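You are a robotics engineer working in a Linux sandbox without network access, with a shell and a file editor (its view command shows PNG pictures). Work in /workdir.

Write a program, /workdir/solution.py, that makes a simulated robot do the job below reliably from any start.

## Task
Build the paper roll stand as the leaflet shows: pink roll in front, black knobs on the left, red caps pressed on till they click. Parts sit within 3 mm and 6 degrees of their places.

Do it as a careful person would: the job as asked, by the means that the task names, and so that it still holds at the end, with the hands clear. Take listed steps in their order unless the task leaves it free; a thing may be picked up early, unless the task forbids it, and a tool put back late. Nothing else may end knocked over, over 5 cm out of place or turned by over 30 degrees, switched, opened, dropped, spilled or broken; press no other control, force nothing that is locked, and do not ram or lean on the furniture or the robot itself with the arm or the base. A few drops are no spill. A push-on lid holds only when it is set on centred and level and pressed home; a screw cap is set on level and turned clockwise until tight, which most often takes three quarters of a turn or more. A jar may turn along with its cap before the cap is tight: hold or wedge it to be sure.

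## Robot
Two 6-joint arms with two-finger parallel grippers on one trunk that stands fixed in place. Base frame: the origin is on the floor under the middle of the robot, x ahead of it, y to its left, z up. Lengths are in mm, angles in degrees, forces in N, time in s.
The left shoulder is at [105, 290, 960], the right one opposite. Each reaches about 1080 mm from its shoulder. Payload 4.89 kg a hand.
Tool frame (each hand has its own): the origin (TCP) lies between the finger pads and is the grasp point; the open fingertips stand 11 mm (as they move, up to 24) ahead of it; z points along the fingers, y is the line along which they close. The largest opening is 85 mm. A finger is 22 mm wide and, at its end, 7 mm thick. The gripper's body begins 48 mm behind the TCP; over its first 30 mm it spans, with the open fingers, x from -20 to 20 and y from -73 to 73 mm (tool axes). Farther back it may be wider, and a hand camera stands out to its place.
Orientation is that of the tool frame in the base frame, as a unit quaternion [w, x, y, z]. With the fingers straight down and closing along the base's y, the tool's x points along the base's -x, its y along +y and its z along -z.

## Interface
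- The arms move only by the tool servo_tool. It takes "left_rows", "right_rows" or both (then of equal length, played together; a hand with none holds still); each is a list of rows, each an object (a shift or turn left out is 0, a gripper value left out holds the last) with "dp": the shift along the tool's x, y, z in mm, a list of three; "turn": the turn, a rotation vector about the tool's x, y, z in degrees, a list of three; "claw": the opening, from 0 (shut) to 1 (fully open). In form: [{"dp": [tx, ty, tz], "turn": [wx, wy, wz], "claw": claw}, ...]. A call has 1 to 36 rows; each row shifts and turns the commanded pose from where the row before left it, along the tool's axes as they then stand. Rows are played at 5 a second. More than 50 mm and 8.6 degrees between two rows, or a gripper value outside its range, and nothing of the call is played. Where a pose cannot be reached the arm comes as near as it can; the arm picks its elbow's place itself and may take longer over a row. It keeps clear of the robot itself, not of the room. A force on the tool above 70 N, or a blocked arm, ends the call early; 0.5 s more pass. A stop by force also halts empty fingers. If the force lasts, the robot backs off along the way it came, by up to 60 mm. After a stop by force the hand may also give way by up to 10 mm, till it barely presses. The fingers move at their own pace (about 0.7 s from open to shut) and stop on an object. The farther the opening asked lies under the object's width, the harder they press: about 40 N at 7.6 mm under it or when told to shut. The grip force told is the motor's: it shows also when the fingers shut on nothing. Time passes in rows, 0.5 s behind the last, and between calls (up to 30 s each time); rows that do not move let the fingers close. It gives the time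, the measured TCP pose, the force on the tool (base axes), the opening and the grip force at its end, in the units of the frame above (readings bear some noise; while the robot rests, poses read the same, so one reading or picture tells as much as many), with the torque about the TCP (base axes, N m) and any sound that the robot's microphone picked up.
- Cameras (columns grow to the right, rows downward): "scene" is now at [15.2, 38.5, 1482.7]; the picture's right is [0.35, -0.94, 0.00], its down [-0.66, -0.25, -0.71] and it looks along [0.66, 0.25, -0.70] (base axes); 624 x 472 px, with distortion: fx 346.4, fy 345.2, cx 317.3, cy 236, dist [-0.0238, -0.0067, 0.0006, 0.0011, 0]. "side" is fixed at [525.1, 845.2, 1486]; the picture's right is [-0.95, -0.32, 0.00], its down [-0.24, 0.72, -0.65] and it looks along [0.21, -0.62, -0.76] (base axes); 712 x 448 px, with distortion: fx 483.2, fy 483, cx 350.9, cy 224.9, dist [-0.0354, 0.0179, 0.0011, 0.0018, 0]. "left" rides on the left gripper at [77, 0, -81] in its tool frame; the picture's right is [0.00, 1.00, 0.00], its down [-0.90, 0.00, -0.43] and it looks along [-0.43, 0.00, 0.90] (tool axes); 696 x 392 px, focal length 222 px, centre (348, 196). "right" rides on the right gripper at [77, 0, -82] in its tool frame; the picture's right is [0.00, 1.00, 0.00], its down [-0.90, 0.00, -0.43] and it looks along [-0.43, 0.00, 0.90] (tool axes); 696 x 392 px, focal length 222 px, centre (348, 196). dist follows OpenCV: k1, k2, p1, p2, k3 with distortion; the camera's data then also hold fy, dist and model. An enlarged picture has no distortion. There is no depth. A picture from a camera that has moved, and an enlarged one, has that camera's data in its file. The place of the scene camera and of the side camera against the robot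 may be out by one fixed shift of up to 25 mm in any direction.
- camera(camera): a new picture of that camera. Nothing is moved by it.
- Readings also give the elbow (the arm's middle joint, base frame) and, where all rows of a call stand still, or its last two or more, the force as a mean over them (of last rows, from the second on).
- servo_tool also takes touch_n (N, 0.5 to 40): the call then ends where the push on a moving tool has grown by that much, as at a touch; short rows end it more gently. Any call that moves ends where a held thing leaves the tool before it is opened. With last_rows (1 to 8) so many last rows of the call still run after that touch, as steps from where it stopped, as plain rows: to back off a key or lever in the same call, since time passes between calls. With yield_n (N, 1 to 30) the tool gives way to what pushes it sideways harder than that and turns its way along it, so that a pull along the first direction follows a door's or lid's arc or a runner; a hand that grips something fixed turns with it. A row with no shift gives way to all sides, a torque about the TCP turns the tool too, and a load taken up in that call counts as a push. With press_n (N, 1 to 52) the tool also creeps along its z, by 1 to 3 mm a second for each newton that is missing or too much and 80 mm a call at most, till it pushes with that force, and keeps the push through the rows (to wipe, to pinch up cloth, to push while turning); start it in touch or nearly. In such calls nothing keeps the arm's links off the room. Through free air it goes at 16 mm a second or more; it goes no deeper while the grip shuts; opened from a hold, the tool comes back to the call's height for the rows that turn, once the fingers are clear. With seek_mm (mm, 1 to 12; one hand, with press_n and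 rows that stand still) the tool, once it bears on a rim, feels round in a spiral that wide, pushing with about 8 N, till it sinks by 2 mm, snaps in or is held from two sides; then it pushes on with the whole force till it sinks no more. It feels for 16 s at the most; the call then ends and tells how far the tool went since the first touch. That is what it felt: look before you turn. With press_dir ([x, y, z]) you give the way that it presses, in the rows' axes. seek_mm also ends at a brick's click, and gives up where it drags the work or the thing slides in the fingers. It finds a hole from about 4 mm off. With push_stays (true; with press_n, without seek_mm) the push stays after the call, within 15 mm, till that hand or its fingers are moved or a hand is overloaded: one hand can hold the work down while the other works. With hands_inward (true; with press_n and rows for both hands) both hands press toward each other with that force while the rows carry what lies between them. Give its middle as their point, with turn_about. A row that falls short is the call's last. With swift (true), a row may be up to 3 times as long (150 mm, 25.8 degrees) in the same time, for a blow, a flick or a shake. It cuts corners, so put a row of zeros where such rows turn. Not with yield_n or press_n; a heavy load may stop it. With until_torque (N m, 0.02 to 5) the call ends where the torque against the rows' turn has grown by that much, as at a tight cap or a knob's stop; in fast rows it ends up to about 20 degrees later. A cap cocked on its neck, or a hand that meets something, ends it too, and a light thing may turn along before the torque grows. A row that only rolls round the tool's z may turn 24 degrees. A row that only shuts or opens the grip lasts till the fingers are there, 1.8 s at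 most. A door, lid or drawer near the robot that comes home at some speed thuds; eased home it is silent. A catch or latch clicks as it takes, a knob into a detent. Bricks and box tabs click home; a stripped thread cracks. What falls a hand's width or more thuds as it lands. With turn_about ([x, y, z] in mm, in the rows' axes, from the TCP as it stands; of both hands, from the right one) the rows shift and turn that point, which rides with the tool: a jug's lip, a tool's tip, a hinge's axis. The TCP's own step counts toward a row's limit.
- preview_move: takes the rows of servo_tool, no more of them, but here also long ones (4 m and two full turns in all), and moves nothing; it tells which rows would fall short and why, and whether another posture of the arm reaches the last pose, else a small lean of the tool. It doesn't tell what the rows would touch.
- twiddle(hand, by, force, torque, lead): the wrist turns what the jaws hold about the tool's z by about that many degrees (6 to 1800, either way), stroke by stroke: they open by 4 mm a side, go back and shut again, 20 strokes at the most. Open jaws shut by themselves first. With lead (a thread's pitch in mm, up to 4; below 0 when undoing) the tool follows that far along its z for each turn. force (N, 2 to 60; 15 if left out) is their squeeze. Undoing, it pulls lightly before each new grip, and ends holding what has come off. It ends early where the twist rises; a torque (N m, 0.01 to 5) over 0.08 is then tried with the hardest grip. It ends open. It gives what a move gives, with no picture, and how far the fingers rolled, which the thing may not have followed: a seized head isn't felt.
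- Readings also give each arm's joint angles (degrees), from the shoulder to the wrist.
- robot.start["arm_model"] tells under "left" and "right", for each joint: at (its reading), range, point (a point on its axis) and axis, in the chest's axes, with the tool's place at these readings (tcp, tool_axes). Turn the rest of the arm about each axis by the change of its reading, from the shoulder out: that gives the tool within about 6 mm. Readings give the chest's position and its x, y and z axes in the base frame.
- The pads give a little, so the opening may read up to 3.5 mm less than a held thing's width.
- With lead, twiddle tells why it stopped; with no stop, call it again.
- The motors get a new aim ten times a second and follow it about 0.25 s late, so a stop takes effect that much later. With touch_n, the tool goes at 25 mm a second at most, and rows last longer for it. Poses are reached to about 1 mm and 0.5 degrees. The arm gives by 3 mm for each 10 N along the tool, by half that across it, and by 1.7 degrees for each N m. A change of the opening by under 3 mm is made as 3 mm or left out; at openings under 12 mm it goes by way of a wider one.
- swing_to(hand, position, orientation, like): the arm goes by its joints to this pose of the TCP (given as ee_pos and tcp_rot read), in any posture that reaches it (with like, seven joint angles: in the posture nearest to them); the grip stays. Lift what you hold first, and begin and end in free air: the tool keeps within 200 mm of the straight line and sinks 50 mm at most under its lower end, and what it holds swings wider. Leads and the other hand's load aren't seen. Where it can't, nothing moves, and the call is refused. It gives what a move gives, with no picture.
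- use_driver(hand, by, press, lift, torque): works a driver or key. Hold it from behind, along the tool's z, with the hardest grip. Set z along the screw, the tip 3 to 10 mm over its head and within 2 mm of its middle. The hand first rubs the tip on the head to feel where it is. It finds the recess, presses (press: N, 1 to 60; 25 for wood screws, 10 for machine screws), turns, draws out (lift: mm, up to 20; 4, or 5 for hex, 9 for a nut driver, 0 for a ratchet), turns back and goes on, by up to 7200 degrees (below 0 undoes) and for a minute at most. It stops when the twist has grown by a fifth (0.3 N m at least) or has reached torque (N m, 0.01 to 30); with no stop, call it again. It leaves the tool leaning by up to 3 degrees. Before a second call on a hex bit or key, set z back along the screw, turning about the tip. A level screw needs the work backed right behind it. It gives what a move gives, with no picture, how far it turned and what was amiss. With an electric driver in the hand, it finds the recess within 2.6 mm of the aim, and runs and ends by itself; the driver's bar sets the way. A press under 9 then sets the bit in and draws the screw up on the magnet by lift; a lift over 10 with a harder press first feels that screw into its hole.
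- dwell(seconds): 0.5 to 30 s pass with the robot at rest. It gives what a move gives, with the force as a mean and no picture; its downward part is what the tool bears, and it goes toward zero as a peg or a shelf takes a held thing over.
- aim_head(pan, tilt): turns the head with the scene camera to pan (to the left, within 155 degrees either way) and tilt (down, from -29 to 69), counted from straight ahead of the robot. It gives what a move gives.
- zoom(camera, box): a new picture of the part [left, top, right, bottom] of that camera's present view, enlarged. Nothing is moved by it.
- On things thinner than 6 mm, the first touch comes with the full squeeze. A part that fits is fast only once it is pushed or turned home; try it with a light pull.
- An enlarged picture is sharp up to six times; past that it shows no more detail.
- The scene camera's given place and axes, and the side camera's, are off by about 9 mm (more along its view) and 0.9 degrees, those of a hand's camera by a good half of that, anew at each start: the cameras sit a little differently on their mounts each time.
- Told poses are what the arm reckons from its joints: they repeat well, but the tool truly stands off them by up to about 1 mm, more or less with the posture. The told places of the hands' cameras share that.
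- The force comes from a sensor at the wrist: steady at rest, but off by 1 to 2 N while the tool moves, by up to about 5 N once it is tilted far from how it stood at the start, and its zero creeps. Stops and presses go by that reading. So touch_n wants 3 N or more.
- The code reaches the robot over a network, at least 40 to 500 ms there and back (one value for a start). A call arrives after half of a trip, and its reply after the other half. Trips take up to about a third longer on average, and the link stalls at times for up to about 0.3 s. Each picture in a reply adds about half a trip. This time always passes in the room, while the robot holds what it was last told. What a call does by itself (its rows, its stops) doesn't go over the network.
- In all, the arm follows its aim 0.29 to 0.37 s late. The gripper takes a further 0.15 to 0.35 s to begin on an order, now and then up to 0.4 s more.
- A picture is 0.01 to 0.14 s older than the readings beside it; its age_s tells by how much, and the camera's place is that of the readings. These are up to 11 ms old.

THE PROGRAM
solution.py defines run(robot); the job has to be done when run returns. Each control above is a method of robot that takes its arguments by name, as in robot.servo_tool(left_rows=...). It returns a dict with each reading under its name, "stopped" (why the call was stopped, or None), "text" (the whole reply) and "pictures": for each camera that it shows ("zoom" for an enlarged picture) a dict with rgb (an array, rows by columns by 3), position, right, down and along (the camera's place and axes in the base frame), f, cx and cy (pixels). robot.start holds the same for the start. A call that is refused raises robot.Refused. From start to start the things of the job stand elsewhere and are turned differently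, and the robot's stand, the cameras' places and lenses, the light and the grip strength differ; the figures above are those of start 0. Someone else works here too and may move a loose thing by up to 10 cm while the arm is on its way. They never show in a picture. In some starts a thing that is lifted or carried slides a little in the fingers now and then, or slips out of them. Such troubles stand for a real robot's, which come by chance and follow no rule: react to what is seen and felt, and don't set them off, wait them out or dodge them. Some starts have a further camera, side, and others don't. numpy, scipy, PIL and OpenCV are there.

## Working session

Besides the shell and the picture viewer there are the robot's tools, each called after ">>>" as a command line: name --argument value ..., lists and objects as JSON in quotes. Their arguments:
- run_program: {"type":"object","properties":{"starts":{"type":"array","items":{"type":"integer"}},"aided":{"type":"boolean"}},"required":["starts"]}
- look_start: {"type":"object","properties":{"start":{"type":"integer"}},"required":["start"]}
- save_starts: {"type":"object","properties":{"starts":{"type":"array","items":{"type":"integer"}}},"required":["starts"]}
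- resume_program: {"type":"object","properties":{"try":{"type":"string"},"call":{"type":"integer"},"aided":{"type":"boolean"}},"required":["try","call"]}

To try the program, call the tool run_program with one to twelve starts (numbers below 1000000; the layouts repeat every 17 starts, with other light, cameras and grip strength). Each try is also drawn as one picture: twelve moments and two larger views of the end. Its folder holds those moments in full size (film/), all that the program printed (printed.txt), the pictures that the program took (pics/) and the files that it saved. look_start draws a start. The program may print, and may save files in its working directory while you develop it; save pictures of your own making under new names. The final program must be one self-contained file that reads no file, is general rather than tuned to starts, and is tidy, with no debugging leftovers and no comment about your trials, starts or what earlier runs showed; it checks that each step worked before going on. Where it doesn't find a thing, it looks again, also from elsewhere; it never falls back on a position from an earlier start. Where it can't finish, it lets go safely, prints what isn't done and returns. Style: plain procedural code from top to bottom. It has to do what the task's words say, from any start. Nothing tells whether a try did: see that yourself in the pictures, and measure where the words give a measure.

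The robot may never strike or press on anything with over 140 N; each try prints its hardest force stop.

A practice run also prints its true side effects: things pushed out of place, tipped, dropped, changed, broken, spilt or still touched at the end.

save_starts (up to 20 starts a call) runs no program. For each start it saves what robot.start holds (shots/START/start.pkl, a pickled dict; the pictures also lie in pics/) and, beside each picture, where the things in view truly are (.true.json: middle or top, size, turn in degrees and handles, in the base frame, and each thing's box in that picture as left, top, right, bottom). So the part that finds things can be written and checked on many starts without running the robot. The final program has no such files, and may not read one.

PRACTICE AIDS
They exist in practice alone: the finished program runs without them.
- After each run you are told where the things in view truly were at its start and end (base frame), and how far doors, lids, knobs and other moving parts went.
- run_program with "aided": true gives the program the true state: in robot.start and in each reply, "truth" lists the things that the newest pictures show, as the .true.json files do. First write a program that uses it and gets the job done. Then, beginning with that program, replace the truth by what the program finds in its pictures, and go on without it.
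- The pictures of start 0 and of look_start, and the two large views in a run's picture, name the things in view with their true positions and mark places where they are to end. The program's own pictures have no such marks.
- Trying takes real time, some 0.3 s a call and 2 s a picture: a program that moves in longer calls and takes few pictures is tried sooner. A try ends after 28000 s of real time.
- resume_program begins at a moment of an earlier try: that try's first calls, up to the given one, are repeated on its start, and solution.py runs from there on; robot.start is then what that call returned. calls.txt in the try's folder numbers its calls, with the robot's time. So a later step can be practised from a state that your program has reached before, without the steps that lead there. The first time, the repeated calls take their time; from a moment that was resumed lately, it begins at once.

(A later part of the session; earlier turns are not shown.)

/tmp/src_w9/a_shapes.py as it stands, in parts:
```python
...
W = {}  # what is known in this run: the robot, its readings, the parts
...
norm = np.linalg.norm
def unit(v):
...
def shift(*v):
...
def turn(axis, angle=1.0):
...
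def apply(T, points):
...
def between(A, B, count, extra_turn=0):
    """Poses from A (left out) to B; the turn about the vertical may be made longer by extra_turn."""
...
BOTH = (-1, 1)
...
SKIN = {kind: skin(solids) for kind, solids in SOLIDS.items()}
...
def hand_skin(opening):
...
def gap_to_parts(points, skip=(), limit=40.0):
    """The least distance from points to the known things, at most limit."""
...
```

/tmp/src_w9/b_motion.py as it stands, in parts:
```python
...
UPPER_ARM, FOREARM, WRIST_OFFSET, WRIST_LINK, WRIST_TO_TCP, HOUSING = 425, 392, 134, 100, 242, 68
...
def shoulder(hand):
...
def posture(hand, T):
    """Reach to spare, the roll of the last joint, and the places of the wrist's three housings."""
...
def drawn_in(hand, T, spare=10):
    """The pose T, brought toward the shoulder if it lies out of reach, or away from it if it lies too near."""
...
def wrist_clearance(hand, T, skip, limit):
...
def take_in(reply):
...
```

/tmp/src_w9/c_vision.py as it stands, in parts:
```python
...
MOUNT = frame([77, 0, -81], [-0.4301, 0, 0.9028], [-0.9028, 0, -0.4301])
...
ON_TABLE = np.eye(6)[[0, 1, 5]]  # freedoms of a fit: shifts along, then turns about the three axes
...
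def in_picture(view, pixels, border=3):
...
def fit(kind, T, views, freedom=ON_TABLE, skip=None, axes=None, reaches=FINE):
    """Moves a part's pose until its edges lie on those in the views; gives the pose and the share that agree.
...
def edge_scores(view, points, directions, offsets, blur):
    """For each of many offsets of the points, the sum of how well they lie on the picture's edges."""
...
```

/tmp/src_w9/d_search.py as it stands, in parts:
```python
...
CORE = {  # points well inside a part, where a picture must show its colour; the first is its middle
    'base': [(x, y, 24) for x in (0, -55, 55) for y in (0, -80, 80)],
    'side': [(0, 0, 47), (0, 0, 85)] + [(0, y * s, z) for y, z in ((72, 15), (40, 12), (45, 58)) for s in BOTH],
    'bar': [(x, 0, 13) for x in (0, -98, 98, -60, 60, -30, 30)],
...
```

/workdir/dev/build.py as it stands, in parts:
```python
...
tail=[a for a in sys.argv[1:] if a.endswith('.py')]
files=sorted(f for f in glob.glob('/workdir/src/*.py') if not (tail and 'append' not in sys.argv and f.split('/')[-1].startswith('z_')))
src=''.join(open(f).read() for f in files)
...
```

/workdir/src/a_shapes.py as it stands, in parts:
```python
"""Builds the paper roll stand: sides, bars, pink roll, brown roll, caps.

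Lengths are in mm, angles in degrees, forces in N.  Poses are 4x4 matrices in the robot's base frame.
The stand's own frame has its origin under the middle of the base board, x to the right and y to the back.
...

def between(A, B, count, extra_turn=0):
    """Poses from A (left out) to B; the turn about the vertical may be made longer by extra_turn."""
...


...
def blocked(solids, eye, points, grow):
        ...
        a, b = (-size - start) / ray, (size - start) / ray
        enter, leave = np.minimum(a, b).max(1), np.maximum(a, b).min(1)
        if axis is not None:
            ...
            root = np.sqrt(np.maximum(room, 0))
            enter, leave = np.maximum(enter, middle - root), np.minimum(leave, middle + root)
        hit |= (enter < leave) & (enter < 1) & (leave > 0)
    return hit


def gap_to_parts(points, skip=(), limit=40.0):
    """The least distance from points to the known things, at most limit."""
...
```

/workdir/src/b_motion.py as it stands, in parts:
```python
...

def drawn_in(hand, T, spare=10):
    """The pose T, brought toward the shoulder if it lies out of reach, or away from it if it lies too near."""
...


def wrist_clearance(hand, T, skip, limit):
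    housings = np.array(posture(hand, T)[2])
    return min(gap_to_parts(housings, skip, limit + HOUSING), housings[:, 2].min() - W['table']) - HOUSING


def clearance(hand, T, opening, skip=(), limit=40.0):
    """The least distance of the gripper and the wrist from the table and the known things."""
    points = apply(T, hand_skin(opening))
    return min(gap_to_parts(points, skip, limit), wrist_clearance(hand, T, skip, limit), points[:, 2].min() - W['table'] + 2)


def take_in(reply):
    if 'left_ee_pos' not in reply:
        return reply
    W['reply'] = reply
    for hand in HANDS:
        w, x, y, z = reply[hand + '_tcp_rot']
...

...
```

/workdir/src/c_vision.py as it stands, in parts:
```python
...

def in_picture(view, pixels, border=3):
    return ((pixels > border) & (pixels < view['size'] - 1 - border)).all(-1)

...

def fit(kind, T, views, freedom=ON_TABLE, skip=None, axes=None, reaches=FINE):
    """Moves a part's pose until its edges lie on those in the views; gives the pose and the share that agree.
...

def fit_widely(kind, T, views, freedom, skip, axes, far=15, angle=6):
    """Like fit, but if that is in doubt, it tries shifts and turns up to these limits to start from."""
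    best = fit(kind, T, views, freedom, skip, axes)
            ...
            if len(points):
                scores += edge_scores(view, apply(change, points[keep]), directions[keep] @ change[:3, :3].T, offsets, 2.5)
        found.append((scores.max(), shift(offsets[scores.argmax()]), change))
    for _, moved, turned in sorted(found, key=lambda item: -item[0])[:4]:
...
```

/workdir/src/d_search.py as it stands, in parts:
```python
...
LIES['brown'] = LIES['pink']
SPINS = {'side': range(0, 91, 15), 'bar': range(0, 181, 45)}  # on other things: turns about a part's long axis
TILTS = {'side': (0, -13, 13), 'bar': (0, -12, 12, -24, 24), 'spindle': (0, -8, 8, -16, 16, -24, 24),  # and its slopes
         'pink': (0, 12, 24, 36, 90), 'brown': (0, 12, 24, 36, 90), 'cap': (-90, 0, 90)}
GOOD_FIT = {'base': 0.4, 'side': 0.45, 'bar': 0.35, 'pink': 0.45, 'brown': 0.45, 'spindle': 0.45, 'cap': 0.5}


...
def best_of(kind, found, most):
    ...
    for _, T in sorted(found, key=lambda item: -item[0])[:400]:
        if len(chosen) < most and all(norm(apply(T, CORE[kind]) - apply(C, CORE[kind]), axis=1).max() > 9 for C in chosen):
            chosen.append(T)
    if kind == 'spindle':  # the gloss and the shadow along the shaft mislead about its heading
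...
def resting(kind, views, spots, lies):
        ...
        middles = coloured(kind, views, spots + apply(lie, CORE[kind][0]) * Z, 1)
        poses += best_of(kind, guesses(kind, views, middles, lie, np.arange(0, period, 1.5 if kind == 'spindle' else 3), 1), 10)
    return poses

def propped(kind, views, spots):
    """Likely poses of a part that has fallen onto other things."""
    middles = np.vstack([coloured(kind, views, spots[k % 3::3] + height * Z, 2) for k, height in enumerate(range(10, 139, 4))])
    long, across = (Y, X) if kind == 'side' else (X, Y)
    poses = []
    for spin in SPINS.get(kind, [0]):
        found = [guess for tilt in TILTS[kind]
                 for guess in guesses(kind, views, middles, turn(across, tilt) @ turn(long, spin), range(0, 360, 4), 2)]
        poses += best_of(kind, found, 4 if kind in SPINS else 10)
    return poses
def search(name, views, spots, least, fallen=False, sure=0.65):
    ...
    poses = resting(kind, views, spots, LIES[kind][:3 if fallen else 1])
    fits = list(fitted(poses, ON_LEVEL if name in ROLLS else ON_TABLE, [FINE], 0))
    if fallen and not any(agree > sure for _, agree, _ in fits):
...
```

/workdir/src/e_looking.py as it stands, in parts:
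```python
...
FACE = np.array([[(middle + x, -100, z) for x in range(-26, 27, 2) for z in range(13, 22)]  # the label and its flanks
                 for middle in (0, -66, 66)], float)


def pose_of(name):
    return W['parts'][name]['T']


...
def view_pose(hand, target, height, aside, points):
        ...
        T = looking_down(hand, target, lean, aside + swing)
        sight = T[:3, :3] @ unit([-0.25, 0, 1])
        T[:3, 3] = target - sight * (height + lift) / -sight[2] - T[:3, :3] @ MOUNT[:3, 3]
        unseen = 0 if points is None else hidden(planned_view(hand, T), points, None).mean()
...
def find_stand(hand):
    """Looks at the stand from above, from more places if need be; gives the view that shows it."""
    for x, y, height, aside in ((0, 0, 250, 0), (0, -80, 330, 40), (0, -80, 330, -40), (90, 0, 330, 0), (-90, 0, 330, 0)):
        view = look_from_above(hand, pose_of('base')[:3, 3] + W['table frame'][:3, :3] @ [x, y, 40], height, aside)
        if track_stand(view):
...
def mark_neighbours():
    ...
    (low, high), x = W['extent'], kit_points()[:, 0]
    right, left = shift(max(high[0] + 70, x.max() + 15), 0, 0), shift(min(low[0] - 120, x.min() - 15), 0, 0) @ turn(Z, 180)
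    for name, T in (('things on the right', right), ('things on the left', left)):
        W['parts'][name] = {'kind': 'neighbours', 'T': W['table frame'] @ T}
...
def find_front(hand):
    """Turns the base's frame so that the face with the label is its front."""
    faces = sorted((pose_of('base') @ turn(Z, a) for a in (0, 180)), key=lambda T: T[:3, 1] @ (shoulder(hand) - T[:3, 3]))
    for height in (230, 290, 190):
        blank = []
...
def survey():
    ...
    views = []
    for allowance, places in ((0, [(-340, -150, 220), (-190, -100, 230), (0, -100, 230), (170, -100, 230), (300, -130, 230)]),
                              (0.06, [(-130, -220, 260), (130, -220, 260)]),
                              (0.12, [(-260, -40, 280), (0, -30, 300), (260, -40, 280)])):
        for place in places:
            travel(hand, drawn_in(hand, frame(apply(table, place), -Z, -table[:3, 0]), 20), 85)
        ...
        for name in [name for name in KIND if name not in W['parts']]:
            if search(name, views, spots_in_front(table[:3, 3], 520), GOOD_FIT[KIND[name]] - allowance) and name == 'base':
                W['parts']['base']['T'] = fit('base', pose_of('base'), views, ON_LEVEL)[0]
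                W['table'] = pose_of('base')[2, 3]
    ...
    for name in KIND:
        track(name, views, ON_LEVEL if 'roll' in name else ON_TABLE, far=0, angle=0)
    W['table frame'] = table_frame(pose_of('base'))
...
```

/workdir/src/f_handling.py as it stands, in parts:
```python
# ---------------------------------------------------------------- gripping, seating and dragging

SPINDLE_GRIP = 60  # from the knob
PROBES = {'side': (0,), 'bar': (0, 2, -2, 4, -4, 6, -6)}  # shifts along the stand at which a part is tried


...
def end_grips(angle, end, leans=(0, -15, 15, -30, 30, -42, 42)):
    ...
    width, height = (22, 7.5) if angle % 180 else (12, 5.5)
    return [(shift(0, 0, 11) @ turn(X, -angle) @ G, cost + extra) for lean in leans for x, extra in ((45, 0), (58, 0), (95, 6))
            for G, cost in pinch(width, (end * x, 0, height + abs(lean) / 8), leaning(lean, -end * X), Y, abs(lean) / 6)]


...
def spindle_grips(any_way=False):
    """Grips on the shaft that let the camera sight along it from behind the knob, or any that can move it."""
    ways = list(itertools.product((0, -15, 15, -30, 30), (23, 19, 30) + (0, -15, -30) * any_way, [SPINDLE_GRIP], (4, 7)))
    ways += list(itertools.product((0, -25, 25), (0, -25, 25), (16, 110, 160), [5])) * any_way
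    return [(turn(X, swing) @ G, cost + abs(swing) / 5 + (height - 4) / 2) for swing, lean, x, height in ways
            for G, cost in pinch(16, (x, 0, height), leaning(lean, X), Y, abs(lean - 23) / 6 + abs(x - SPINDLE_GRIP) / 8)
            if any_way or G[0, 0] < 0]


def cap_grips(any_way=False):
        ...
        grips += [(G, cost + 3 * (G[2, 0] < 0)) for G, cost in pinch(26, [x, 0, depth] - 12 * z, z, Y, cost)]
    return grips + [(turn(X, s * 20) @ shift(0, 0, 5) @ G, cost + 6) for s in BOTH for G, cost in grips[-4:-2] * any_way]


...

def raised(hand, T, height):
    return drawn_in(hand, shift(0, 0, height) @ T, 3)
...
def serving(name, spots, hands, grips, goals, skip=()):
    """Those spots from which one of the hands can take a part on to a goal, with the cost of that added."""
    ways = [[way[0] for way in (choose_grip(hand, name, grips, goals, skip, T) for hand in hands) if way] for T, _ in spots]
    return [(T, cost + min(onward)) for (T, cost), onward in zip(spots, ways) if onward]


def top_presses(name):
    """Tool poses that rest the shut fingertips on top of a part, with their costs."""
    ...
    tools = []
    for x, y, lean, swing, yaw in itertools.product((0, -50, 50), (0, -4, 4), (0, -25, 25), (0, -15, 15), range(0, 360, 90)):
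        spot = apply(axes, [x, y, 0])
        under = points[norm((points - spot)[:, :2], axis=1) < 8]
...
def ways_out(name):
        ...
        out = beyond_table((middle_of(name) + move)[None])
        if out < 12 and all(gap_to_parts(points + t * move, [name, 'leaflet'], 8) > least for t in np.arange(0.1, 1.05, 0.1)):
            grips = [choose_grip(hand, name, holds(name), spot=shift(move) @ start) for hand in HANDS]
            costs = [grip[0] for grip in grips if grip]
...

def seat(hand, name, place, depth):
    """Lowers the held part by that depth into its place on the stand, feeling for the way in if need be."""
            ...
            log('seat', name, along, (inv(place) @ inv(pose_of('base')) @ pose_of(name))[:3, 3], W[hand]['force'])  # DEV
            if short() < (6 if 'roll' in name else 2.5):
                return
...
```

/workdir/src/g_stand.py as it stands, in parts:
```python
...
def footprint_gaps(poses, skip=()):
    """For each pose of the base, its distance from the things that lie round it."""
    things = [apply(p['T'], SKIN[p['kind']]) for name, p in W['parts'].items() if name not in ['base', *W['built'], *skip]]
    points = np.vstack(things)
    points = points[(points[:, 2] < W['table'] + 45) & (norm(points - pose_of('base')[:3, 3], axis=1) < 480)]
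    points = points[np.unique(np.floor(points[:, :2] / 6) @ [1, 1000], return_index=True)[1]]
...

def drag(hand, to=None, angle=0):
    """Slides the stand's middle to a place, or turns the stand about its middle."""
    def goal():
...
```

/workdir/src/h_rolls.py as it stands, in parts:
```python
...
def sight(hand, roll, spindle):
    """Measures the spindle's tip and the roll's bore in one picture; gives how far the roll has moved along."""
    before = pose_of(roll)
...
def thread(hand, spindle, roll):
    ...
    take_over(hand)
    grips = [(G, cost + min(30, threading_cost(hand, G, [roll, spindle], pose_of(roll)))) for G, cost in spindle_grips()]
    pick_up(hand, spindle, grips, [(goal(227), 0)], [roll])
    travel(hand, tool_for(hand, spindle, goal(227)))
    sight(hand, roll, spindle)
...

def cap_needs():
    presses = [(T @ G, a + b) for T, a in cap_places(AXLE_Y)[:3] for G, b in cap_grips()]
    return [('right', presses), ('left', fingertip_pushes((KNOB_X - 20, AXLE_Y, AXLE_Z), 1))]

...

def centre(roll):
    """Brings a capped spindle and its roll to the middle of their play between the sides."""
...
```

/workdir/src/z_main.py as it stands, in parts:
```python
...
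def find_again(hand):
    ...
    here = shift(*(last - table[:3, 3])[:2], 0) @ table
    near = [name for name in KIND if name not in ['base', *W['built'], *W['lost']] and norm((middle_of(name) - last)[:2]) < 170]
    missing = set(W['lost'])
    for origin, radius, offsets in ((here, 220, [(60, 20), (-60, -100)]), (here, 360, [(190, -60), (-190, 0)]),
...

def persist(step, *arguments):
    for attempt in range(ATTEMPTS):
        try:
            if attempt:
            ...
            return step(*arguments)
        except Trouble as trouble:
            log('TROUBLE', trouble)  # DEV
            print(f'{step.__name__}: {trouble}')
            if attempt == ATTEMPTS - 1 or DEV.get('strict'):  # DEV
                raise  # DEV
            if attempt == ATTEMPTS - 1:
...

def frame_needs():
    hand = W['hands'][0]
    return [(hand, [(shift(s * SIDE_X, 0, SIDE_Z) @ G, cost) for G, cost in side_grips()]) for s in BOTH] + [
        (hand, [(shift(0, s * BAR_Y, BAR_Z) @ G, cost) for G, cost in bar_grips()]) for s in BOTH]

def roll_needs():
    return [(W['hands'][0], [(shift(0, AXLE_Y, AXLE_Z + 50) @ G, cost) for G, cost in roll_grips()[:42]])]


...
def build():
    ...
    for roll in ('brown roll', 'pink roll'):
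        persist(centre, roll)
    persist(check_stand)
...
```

```bash
cd /workdir && rm -rf /tmp/src_w10 && cp -r src /tmp/src_w10 && cat dev/ed.py && cat > /tmp/tidy.py <<'E'
def sub(f,a,b):
    p='/workdir/src/'+f; s=open(p).read(); assert s.count(a)==1,(f,a,s.count(a)); open(p,'w').write(s.replace(a,b))
A,B,C,D,E_,F,G,H,Z='a_shapes.py b_motion.py c_vision.py d_search.py e_looking.py f_handling.py g_stand.py h_rolls.py z_main.py'.split()
sub(A,'''"""Builds the paper roll stand: sides, bars, pink roll, brown roll, caps.

Lengths''','''"""Builds the paper roll stand: sides, bars, pink roll and its spindle, brown roll and its spindle, caps.

The parts are found by fitting their known shapes to the pictures of the hands' cameras.  Each step is checked,
and after a mishap the parts are sought again and the step is repeated.  The order of work is in build(), at the end.

Lengths''')
sub(A,"def between(A, B, count, extra_turn=0):","def between(A, B, count, extra_turn):")
sub(A,"def gap_to_parts(points, skip=(), limit=40.0):","def gap_to_parts(points, skip, limit=40.0):")
sub(A,"enter, leave = np.minimum(a, b).max(1), np.maximum(a, b).min(1)","into, out = np.minimum(a, b).max(1), np.maximum(a, b).min(1)")
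sub(A,"enter, leave = np.maximum(enter, middle - root), np.minimum(leave, middle + root)","into, out = np.maximum(into, middle - root), np.minimum(out, middle + root)")
sub(A,"hit |= (enter < leave) & (enter < 1) & (leave > 0)","hit |= (into < out) & (into < 1) & (out > 0)")
sub(B,"def drawn_in(hand, T, spare=10):","def drawn_in(hand, T, spare):")
sub(B,'''def wrist_clearance(hand, T, skip, limit):
    housings = np.array(posture(hand, T)[2])
    return min(gap_to_parts(housings, skip, limit + HOUSING), housings[:, 2].min() - W['table']) - HOUSING


''','')
sub(B,'''    points = apply(T, hand_skin(opening))
    return min(gap_to_parts(points, skip, limit), wrist_clearance(hand, T, skip, limit), points[:, 2].min() - W['table'] + 2)
''','''    points, housings = apply(T, hand_skin(opening)), np.array(posture(hand, T)[2])
    wrist = min(gap_to_parts(housings, skip, limit + HOUSING), housings[:, 2].min() - W['table']) - HOUSING
    return min(gap_to_parts(points, skip, limit), points[:, 2].min() - W['table'] + 2, wrist)
''')
sub(B,"    W['reply'] = reply\n","    W['reply'] = reply  # DEV\n")
sub(B,"def take_in(reply):\n",'def take_in(reply):\n    """Notes the readings of a reply; held parts go along with their hand."""\n')
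sub(C,'''def in_picture(view, pixels, border=3):
    return ((pixels > border) & (pixels < view['size'] - 1 - border)).all(-1)''','''def in_picture(view, pixels):
    return ((pixels > 3) & (pixels < view['size'] - 4)).all(-1)''')
sub(C,"def fit(kind, T, views, freedom=ON_TABLE, skip=None,","def fit(kind, T, views, freedom, skip=None,")
sub(C,"axes, far=15, angle=6):\n    \"\"\"Like fit","axes, far, angle):\n    \"\"\"Like fit")
sub(C,'''                scores += edge_scores(view, apply(change, points[keep]), directions[keep] @ change[:3, :3].T, offsets, 2.5)
''','''                edge = apply(change, points[keep]), directions[keep] @ change[:3, :3].T
                scores += edge_scores(view, *edge, offsets, 2.5)
''')
sub(D,'''        if len(chosen) < most and all(norm(apply(T, CORE[kind]) - apply(C, CORE[kind]), axis=1).max() > 9 for C in chosen):
''','''        core = apply(T, CORE[kind])
        if len(chosen) < most and all(norm(core - apply(C, CORE[kind]), axis=1).max() > 9 for C in chosen):
''')
sub(D,'''        poses += best_of(kind, guesses(kind, views, middles, lie, np.arange(0, period, 1.5 if kind == 'spindle' else 3), 1), 10)
''','''        yaws = np.arange(0, period, 1.5 if kind == 'spindle' else 3)
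        poses += best_of(kind, guesses(kind, views, middles, lie, yaws, 1), 10)
''')
sub(D,'''    middles = np.vstack([coloured(kind, views, spots[k % 3::3] + height * Z, 2) for k, height in enumerate(range(10, 139, 4))])
''','''    layers = [spots[k % 3::3] + height * Z for k, height in enumerate(range(10, 139, 4))]
    middles = np.vstack([coloured(kind, views, layer, 2) for layer in layers])
''')
sub(D,'''        found = [guess for tilt in TILTS[kind]
                 for guess in guesses(kind, views, middles, turn(across, tilt) @ turn(long, spin), range(0, 360, 4), 2)]
''','''        lies = [turn(across, tilt) @ turn(long, spin) for tilt in TILTS[kind]]
        found = [guess for lie in lies for guess in guesses(kind, views, middles, lie, range(0, 360, 4), 2)]
''')
sub(D,'''SPINS = {'side': range(0, 91, 15), 'bar': range(0, 181, 45)}  # on other things: turns about a part's long axis
TILTS = {'side': (0, -13, 13), 'bar': (0, -12, 12, -24, 24), 'spindle': (0, -8, 8, -16, 16, -24, 24),  # and its slopes
         'pink': (0, 12, 24, 36, 90), 'brown': (0, 12, 24, 36, 90), 'cap': (-90, 0, 90)}
GOOD_FIT = {'base': 0.4, 'side': 0.45, 'bar': 0.35, 'pink': 0.45, 'brown': 0.45, 'spindle': 0.45, 'cap': 0.5}
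''','''SPINS = {'side': range(0, 91, 15), 'bar': range(0, 181, 45)}  # about its long axis, of a part that lies on others
TILTS = {  # of that axis
    'side': (0, -13, 13), 'bar': (0, -12, 12, -24, 24), 'spindle': (0, -8, 8, -16, 16, -24, 24),
    'pink': (0, 12, 24, 36, 90), 'brown': (0, 12, 24, 36, 90), 'cap': (-90, 0, 90)}
GOOD_FIT = {  # the least share of a part's edges that the pictures must show
    'base': 0.4, 'side': 0.45, 'bar': 0.35, 'pink': 0.45, 'brown': 0.45, 'spindle': 0.45, 'cap': 0.5}
''')
sub(E_,'''        sight = T[:3, :3] @ unit([-0.25, 0, 1])
        T[:3, 3] = target - sight * (height + lift) / -sight[2] - T[:3, :3] @ MOUNT[:3, 3]''','''        ray = T[:3, :3] @ unit([-0.25, 0, 1])
        T[:3, 3] = target - ray * (height + lift) / -ray[2] - T[:3, :3] @ MOUNT[:3, 3]''')
sub(E_,'''    for x, y, height, aside in ((0, 0, 250, 0), (0, -80, 330, 40), (0, -80, 330, -40), (90, 0, 330, 0), (-90, 0, 330, 0)):
''','''    places = (0, 0, 250, 0), (0, -80, 330, 40), (0, -80, 330, -40), (90, 0, 330, 0), (-90, 0, 330, 0)
    for x, y, height, aside in places:
''')
sub(E_,'''    right, left = shift(max(high[0] + 70, x.max() + 15), 0, 0), shift(min(low[0] - 120, x.min() - 15), 0, 0) @ turn(Z, 180)
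''','''    right = shift(max(high[0] + 70, x.max() + 15), 0, 0)
    left = shift(min(low[0] - 120, x.min() - 15), 0, 0) @ turn(Z, 180)
''')
sub(E_,'''    faces = sorted((pose_of('base') @ turn(Z, a) for a in (0, 180)), key=lambda T: T[:3, 1] @ (shoulder(hand) - T[:3, 3]))
''','''    faces = [pose_of('base') @ turn(Z, a) for a in (0, 180)]
    faces.sort(key=lambda T: T[:3, 1] @ (shoulder(hand) - T[:3, 3]))
''')
sub(E_,'''    for allowance, places in ((0, [(-340, -150, 220), (-190, -100, 230), (0, -100, 230), (170, -100, 230), (300, -130, 230)]),
                              (0.06, [(-130, -220, 260), (130, -220, 260)]),
                              (0.12, [(-260, -40, 280), (0, -30, 300), (260, -40, 280)])):
''','''    for allowance, places in SURVEY:
''')
sub(E_,'''                 for middle in (0, -66, 66)], float)
''','''                 for middle in (0, -66, 66)], float)
SURVEY = [  # rounds of looking: by how much a fit may be worse, and the hand's places as counted from the base
    (0, [(-340, -150, 220), (-190, -100, 230), (0, -100, 230), (170, -100, 230), (300, -130, 230)]),
    (0.06, [(-130, -220, 260), (130, -220, 260)]),
    (0.12, [(-260, -40, 280), (0, -30, 300), (260, -40, 280)])]
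''')
sub(E_,'''            if search(name, views, spots_in_front(table[:3, 3], 520), GOOD_FIT[KIND[name]] - allowance) and name == 'base':
''','''            found = search(name, views, spots_in_front(table[:3, 3], 520), GOOD_FIT[KIND[name]] - allowance)
            if found and name == 'base':
''')
sub(E_,"ON_LEVEL if 'roll' in name else","ON_LEVEL if name in ROLLS else")
sub(F,"(6 if 'roll' in name else 2.5)","(6 if name in ROLLS else 2.5)")
sub(F,"# ---------------------------------------------------------------- gripping, seating and dragging","# ---------------------------------------------------------------- choosing a grip")
sub(F,"PROBES = {'side': (0,), 'bar': (0, 2, -2, 4, -4, 6, -6)}  # shifts along the stand at which a part is tried\n","")
sub(F,"def raised(hand, T, height):","# ---------------------------------------------------------------- picking up and laying down\n\ndef raised(hand, T, height):")
sub(F,"def top_presses(name):","# ---------------------------------------------------------------- getting fallen parts back\n\ndef top_presses(name):")
sub(F,"def seat(hand, name, place, depth):","""# ---------------------------------------------------------------- building parts in

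PROBES = {'side': (0,), 'bar': (0, 2, -2, 4, -4, 6, -6)}  # shifts along the stand at which a part is tried


def seat(hand, name, place, depth):""")
sub(F,'''    return [(shift(0, 0, 11) @ turn(X, -angle) @ G, cost + extra) for lean in leans for x, extra in ((45, 0), (58, 0), (95, 6))
            for G, cost in pinch(width, (end * x, 0, height + abs(lean) / 8), leaning(lean, -end * X), Y, abs(lean) / 6)]
''','''    return [(shift(0, 0, 11) @ turn(X, -angle) @ G, cost + abs(lean) / 6)
            for lean, (x, extra) in itertools.product(leans, ((45, 0), (58, 0), (95, 6)))
            for G, cost in pinch(width, (end * x, 0, height + abs(lean) / 8), leaning(lean, -end * X), Y, extra)]
''')
sub(F,'''    ways = list(itertools.product((0, -15, 15, -30, 30), (23, 19, 30) + (0, -15, -30) * any_way, [SPINDLE_GRIP], (4, 7)))
''','''    leans = (23, 19, 30) + (0, -15, -30) * any_way
    ways = list(itertools.product((0, -15, 15, -30, 30), leans, [SPINDLE_GRIP], (4, 7)))
''')
sub(F,'''            for G, cost in pinch(16, (x, 0, height), leaning(lean, X), Y, abs(lean - 23) / 6 + abs(x - SPINDLE_GRIP) / 8)
''','''            for G, cost in pinch(16, (x, 0, height), leaning(lean, X), Y,
                                 abs(lean - 23) / 6 + abs(x - SPINDLE_GRIP) / 8)
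''')
sub(F,'''    return grips + [(turn(X, s * 20) @ shift(0, 0, 5) @ G, cost + 6) for s in BOTH for G, cost in grips[-4:-2] * any_way]
''','''    swung = [(turn(X, s * 20) @ shift(0, 0, 5) @ G, cost + 6) for s in BOTH for G, cost in grips[-4:-2]]
    return grips + swung * any_way
''')
sub(F,'''    ways = [[way[0] for way in (choose_grip(hand, name, grips, goals, skip, T) for hand in hands) if way] for T, _ in spots]
    return [(T, cost + min(onward)) for (T, cost), onward in zip(spots, ways) if onward]
''','''    ways = [[choose_grip(hand, name, grips, goals, skip, T) for hand in hands] for T, _ in spots]
    return [(T, cost + min(way[0] for way in onward if way)) for (T, cost), onward in zip(spots, ways) if any(onward)]
''')
sub(F,'''    for x, y, lean, swing, yaw in itertools.product((0, -50, 50), (0, -4, 4), (0, -25, 25), (0, -15, 15), range(0, 360, 90)):
''','''    ways = itertools.product((0, -50, 50), (0, -4, 4), (0, -25, 25), (0, -15, 15), range(0, 360, 90))
    for x, y, lean, swing, yaw in ways:
''')
sub(F,'''        if out < 12 and all(gap_to_parts(points + t * move, [name, 'leaflet'], 8) > least for t in np.arange(0.1, 1.05, 0.1)):
''','''        gaps = (gap_to_parts(points + t * move, [name, 'leaflet'], 8) for t in np.arange(0.1, 1.05, 0.1))
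        if out < 12 and all(gap > least for gap in gaps):
''')
sub(G,'''    things = [apply(p['T'], SKIN[p['kind']]) for name, p in W['parts'].items() if name not in ['base', *W['built'], *skip]]
    points = np.vstack(things)
''','''    things = [part for name, part in W['parts'].items() if name not in ['base', *W['built'], *skip]]
    points = np.vstack([apply(part['T'], SKIN[part['kind']]) for part in things])
''')
sub(G,'''def drag(hand, to=None, angle=0):
    """Slides the stand's middle to a place, or turns the stand about its middle."""''','''def drag(hand, to, angle):
    """Turns the stand about its middle by the angle or, if that is 0, slides its middle to the place."""''')
sub(H,'''"""Measures the spindle's tip and the roll's bore in one picture; gives how far the roll has moved along."""''','''"""Measures the spindle's tip and the roll's bore in one picture."""''')
sub(H,'''    grips = [(G, cost + min(30, threading_cost(hand, G, [roll, spindle], pose_of(roll)))) for G, cost in spindle_grips()]
''','''    grips = [(G, cost + min(30, threading_cost(hand, G, [roll, spindle], pose_of(roll))))
             for G, cost in spindle_grips()]
''')
sub(H,"def centre(roll):","def centre_roll(roll):")
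sub(Z,"persist(centre, roll)","persist(centre_roll, roll)")
sub(Z,'''    near = [name for name in KIND if name not in ['base', *W['built'], *W['lost']] and norm((middle_of(name) - last)[:2]) < 170]
''','''    loose = [name for name in KIND if name not in ['base', *W['built'], *W['lost']]]
    near = [name for name in loose if norm((middle_of(name) - last)[:2]) < 170]
''')
sub(Z,"def persist(step, *arguments):\n",'def persist(step, *arguments):\n    """Does a step; after a mishap it takes stock and tries again."""\n')
sub(Z,"def frame_needs():\n",'def frame_needs():\n    """The tool poses on the stand that the sides and bars go in with."""\n')
sub(Z,"def roll_needs():\n",'def roll_needs():\n    """The tool poses on the stand that the back roll goes in with."""\n')
sub(H,"def cap_needs():\n",'def cap_needs():\n    """The tool poses on the stand that the back cap goes on with."""\n')
sub(Z,'''    except Trouble as trouble:
        left_out = [name for name in KIND if name not in ['base', *W['built']]]
        print(f'Not finished: {trouble}.  Parts not built in:', ', '.join(left_out) or 'none')
        free_hands()
''','''    except Exception as trouble:
        import traceback; log(traceback.format_exc())  # DEV
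        left_out = [name for name in KIND if name not in ['base', *W['built']]]
        print(f'Not finished: {trouble}.  Parts not built in:', ', '.join(left_out) or 'none')
        try:
            free_hands()
        except Trouble as hindrance:
            print(f'The hands are not clear: {hindrance}.')
''')
E
python /tmp/tidy.py && python dev/build.py final && python dev/lint.py; cat dev/dry.py | head -60
```

```text
def sub(path, old, new, count=1):
    path='/workdir/src/'+path; s=open(path).read(); assert old in s, (path, old); open(path,'w').write(s.replace(old,new,count))
def cut(path, start, end=None, new=''):
    path='/workdir/src/'+path; s=open(path).read(); i=s.index(start); j=s.index(end,i) if end else len(s); open(path,'w').write(s[:i]+new+s[j:])
2448 lines
UNDEFINED call refusal
UNDEFINED persist trouble
UNDEFINED run trouble
UNDEFINED run hindrance
{'robot': 3, 'threaded': 16, 'hull': 3, 'table': 22, 'needs': 3, 'left': 5, 'model': 1, 'table frame': 17, 'places': 6, 'hands': 26, 'right': 5, 'parts': 53, 'chest': 1, 'lost': 25, 'built': 17, 'extent': 3}
import sys,json,glob,pickle,time,io,os,traceback
sys.path.insert(0,'/workdir/dev')
import numpy as np, sol
from sol import *
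from vt import truthT
def things(k):
    out=[]
    for f in sorted(glob.glob(f'/workdir/shots/{k}/pics/*.true.json')):
        for t in json.load(open(f))['things']:
            if not any(t['name']==o['name'] and norm(np.subtract(t['centre'],o['centre']))<5 for o in out): out.append(t)
    return out
class Fake:
    class Refused(Exception): pass
    def __init__(s,start):
        s.start=start; s.T={}; s.w={h:85. for h in HANDS}; s.t=0
        for h in HANDS:
            w,x,y,z=start[h+'_tcp_rot']; T=shift(start[h+'_ee_pos']); T[:3,:3]=Rotation.from_quat([x,y,z,w]).as_matrix(); s.T[h]=T
    def servo_tool(s,**a):
        for h in HANDS:
            for r in a.get(h+'_rows',[]):
                assert norm(r.get('dp',[0,0,0]))<=50 and norm(r.get('turn',[0,0,0]))<=8.6, r
                s.T[h]=s.T[h]@shift(r.get('dp',[0,0,0]))@turn(r.get('turn',[0,0,0])); s.t+=.2
                assert posture(h,s.T[h])[0]>-3, ('out of reach',h,posture(h,s.T[h])[0])
                if 'claw' in r:
                    w=85*r['claw']; s.w[h]=w+9 if (w<s.w[h] and round(w+9,1) in (20,12,52,16,26,21.5,50.7,22)) else w
        s.t+=.7
        d={'stopped':None,'text':'heard: snap' if len([k for k in a if 'rows' in k])==2 else '','t':s.t}
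        for h in HANDS:
            x,y,z,w=Rotation.from_matrix(s.T[h][:3,:3]).as_quat()
            d.update({h+'_ee_pos':s.T[h][:3,3].tolist(),h+'_tcp_rot':[w,x,y,z],h+'_gripper_width':s.w[h],h+'_force':[0,0,0],h+'_grip_force':0,h+'_wrist_torque':[0,0,0]})
        return d
def fake_survey(k,move=np.eye(4)):
    P=W['parts']; th=things(k)
    for t in th:
        kind,T=truthT(t)
        if kind is None or kind in('rest','cradle'): continue
        name=next(n for n in NAMES[kind] if n not in P); P[name]={'kind':kind,'T':move@T}
    tf=table_frame(pose_of('base'))
    for n in NAMES['spindle']:
        if n in P and pose_of(n)[:3,0]@tf[:3,0]<0: P[n]['T']=pose_of(n)@shift(182,0,0)@turn(Z,180)
    if 'spindle 2' not in P and 'spindle 1' in P: P['spindle 2']={'kind':'spindle','T':pose_of('spindle 1')@shift(0,48,0)}
    assert all(n in P for n in KIND),[n for n in KIND if n not in P]
    hand=min(HANDS,key=lambda h:norm(pose_of('base')[:3,3]-shoulder(h)))
    W['table frame']=tf; W['hull']=ConvexHull(np.vstack([apply(pose_of(n),SKIN[KIND[n]])[:,:2] for n in KIND])).equations
    mark_surroundings(); W['hands']=hand,other(hand); park(other(hand))
    travel(hand, drawn_in(hand, frame(apply(tf,(0,-100,230)), -Z, -tf[:3, 0]), 20), 85)
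    log('labelposes',[(round((pose_of('base')@turn(Z,a))[:3,1]@tf[:3,1],1),label_pose(hand,pose_of('base')@turn(Z,a),230) is not None) for a in (0,180)])
def fake_knob(roll):
    W['parts'][W['threaded'][roll]]=e=sys._getframe(2).f_locals['entry']
    return -70-(inv(pose_of(roll))@e['T'])[0,3]
def dry(k,move=np.eye(4),tag=None):
    W.clear(); tag=tag or k
    DEV.update(log=open(f'/workdir/dry/{tag}.txt','w'),n=0,strict=True)
    sol.survey=lambda: fake_survey(k,move); sol.survey.__name__='survey'
    sol.snap=lambda *a,**k: {}
    sol.track=lambda *a,**k: True
    sol.track_stand=lambda v: v.update(levelled=np.eye(4)) is None
    sol.track_in_hand=sol.colour_agrees=lambda *a,**k: True
    sol.find_knob=lambda roll,spindle,views: fake_knob(roll)
    sol.table_white=lambda v: 1
```

```bash
cd /workdir && python dev/build.py && sed -n 60,90p dev/dry.py; nproc; (time OMP_NUM_THREADS=1 python dev/dry.py 2>&1 | tail -22); python dev/build.py final && python dev/lint.py && cp solution.py /tmp/final_v1.py
```

```text
2521 lines
    sol.table_white=lambda v: 1
    sol.save_state=lambda t: log('STATE',t)
    sol.dev_call=lambda *a: None
    t0=time.process_time(); r=Fake(pickle.load(open(f'/workdir/shots/{k}/start.pkl','rb')))
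    start_up(r); msg='ok'
    so=sys.stdout; sys.stdout=io.StringIO()
    try: sol.build()
    except Trouble as e: msg='TROUBLE '+str(e)+' @'+'>'.join(f.name for f in traceback.extract_tb(e.__traceback__)[3:])
    except Exception as e: msg='CRASH '+repr(e)+' @'+'>'.join(f'{f.name}:{f.lineno}' for f in traceback.extract_tb(e.__traceback__)[3:])
    sys.stdout=so
    txt=open(f'/workdir/dry/{tag}.txt').read()
    return f"{tag} {W.get('hands',['?'])[0]} built {len(W['built'])} drags {txt.count('] drag')} t {r.t:.0f} cpu {time.process_time()-t0:.0f} {msg}"
if __name__=='__main__':
    os.makedirs('/workdir/dry',exist_ok=True)
    from multiprocessing import Pool
    ks=[int(a) for a in sys.argv[1:]] or range(17)
    with Pool(2) as p:
        for l in p.imap(dry,ks): print(l,flush=True)
2
0 left built 10 drags 0 t 539 cpu 28 ok
1 left built 10 drags 0 t 534 cpu 25 ok
2 left built 10 drags 4 t 707 cpu 47 ok
3 left built 10 drags 0 t 541 cpu 38 ok
4 left built 10 drags 0 t 541 cpu 36 ok
5 left built 10 drags 0 t 529 cpu 29 ok
6 left built 10 drags 0 t 529 cpu 35 ok
7 left built 10 drags 1 t 562 cpu 33 ok
8 left built 10 drags 0 t 541 cpu 27 ok
9 right built 10 drags 1 t 553 cpu 48 ok
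10 left built 10 drags 1 t 569 cpu 33 ok
11 right built 10 drags 3 t 630 cpu 44 ok
12 left built 10 drags 2 t 636 cpu 41 ok
13 left built 10 drags 0 t 537 cpu 29 ok
14 left built 10 drags 0 t 535 cpu 30 ok
15 left built 10 drags 0 t 526 cpu 24 ok
16 right built 10 drags 1 t 565 cpu 56 ok
2448 lines
UNDEFINED call refusal
UNDEFINED persist trouble
UNDEFINED run trouble
UNDEFINED run hindrance
{'parts': 53, 'table frame': 17, 'hull': 3, 'extent': 3, 'hands': 26, 'chest': 1, 'right': 5, 'model': 1, 'lost': 25, 'left': 5, 'threaded': 16, 'built': 17, 'robot': 3, 'places': 6, 'table': 22, 'needs': 3}
real	5m24.662s
user	10m2.521s
sys	0m0.243s
```

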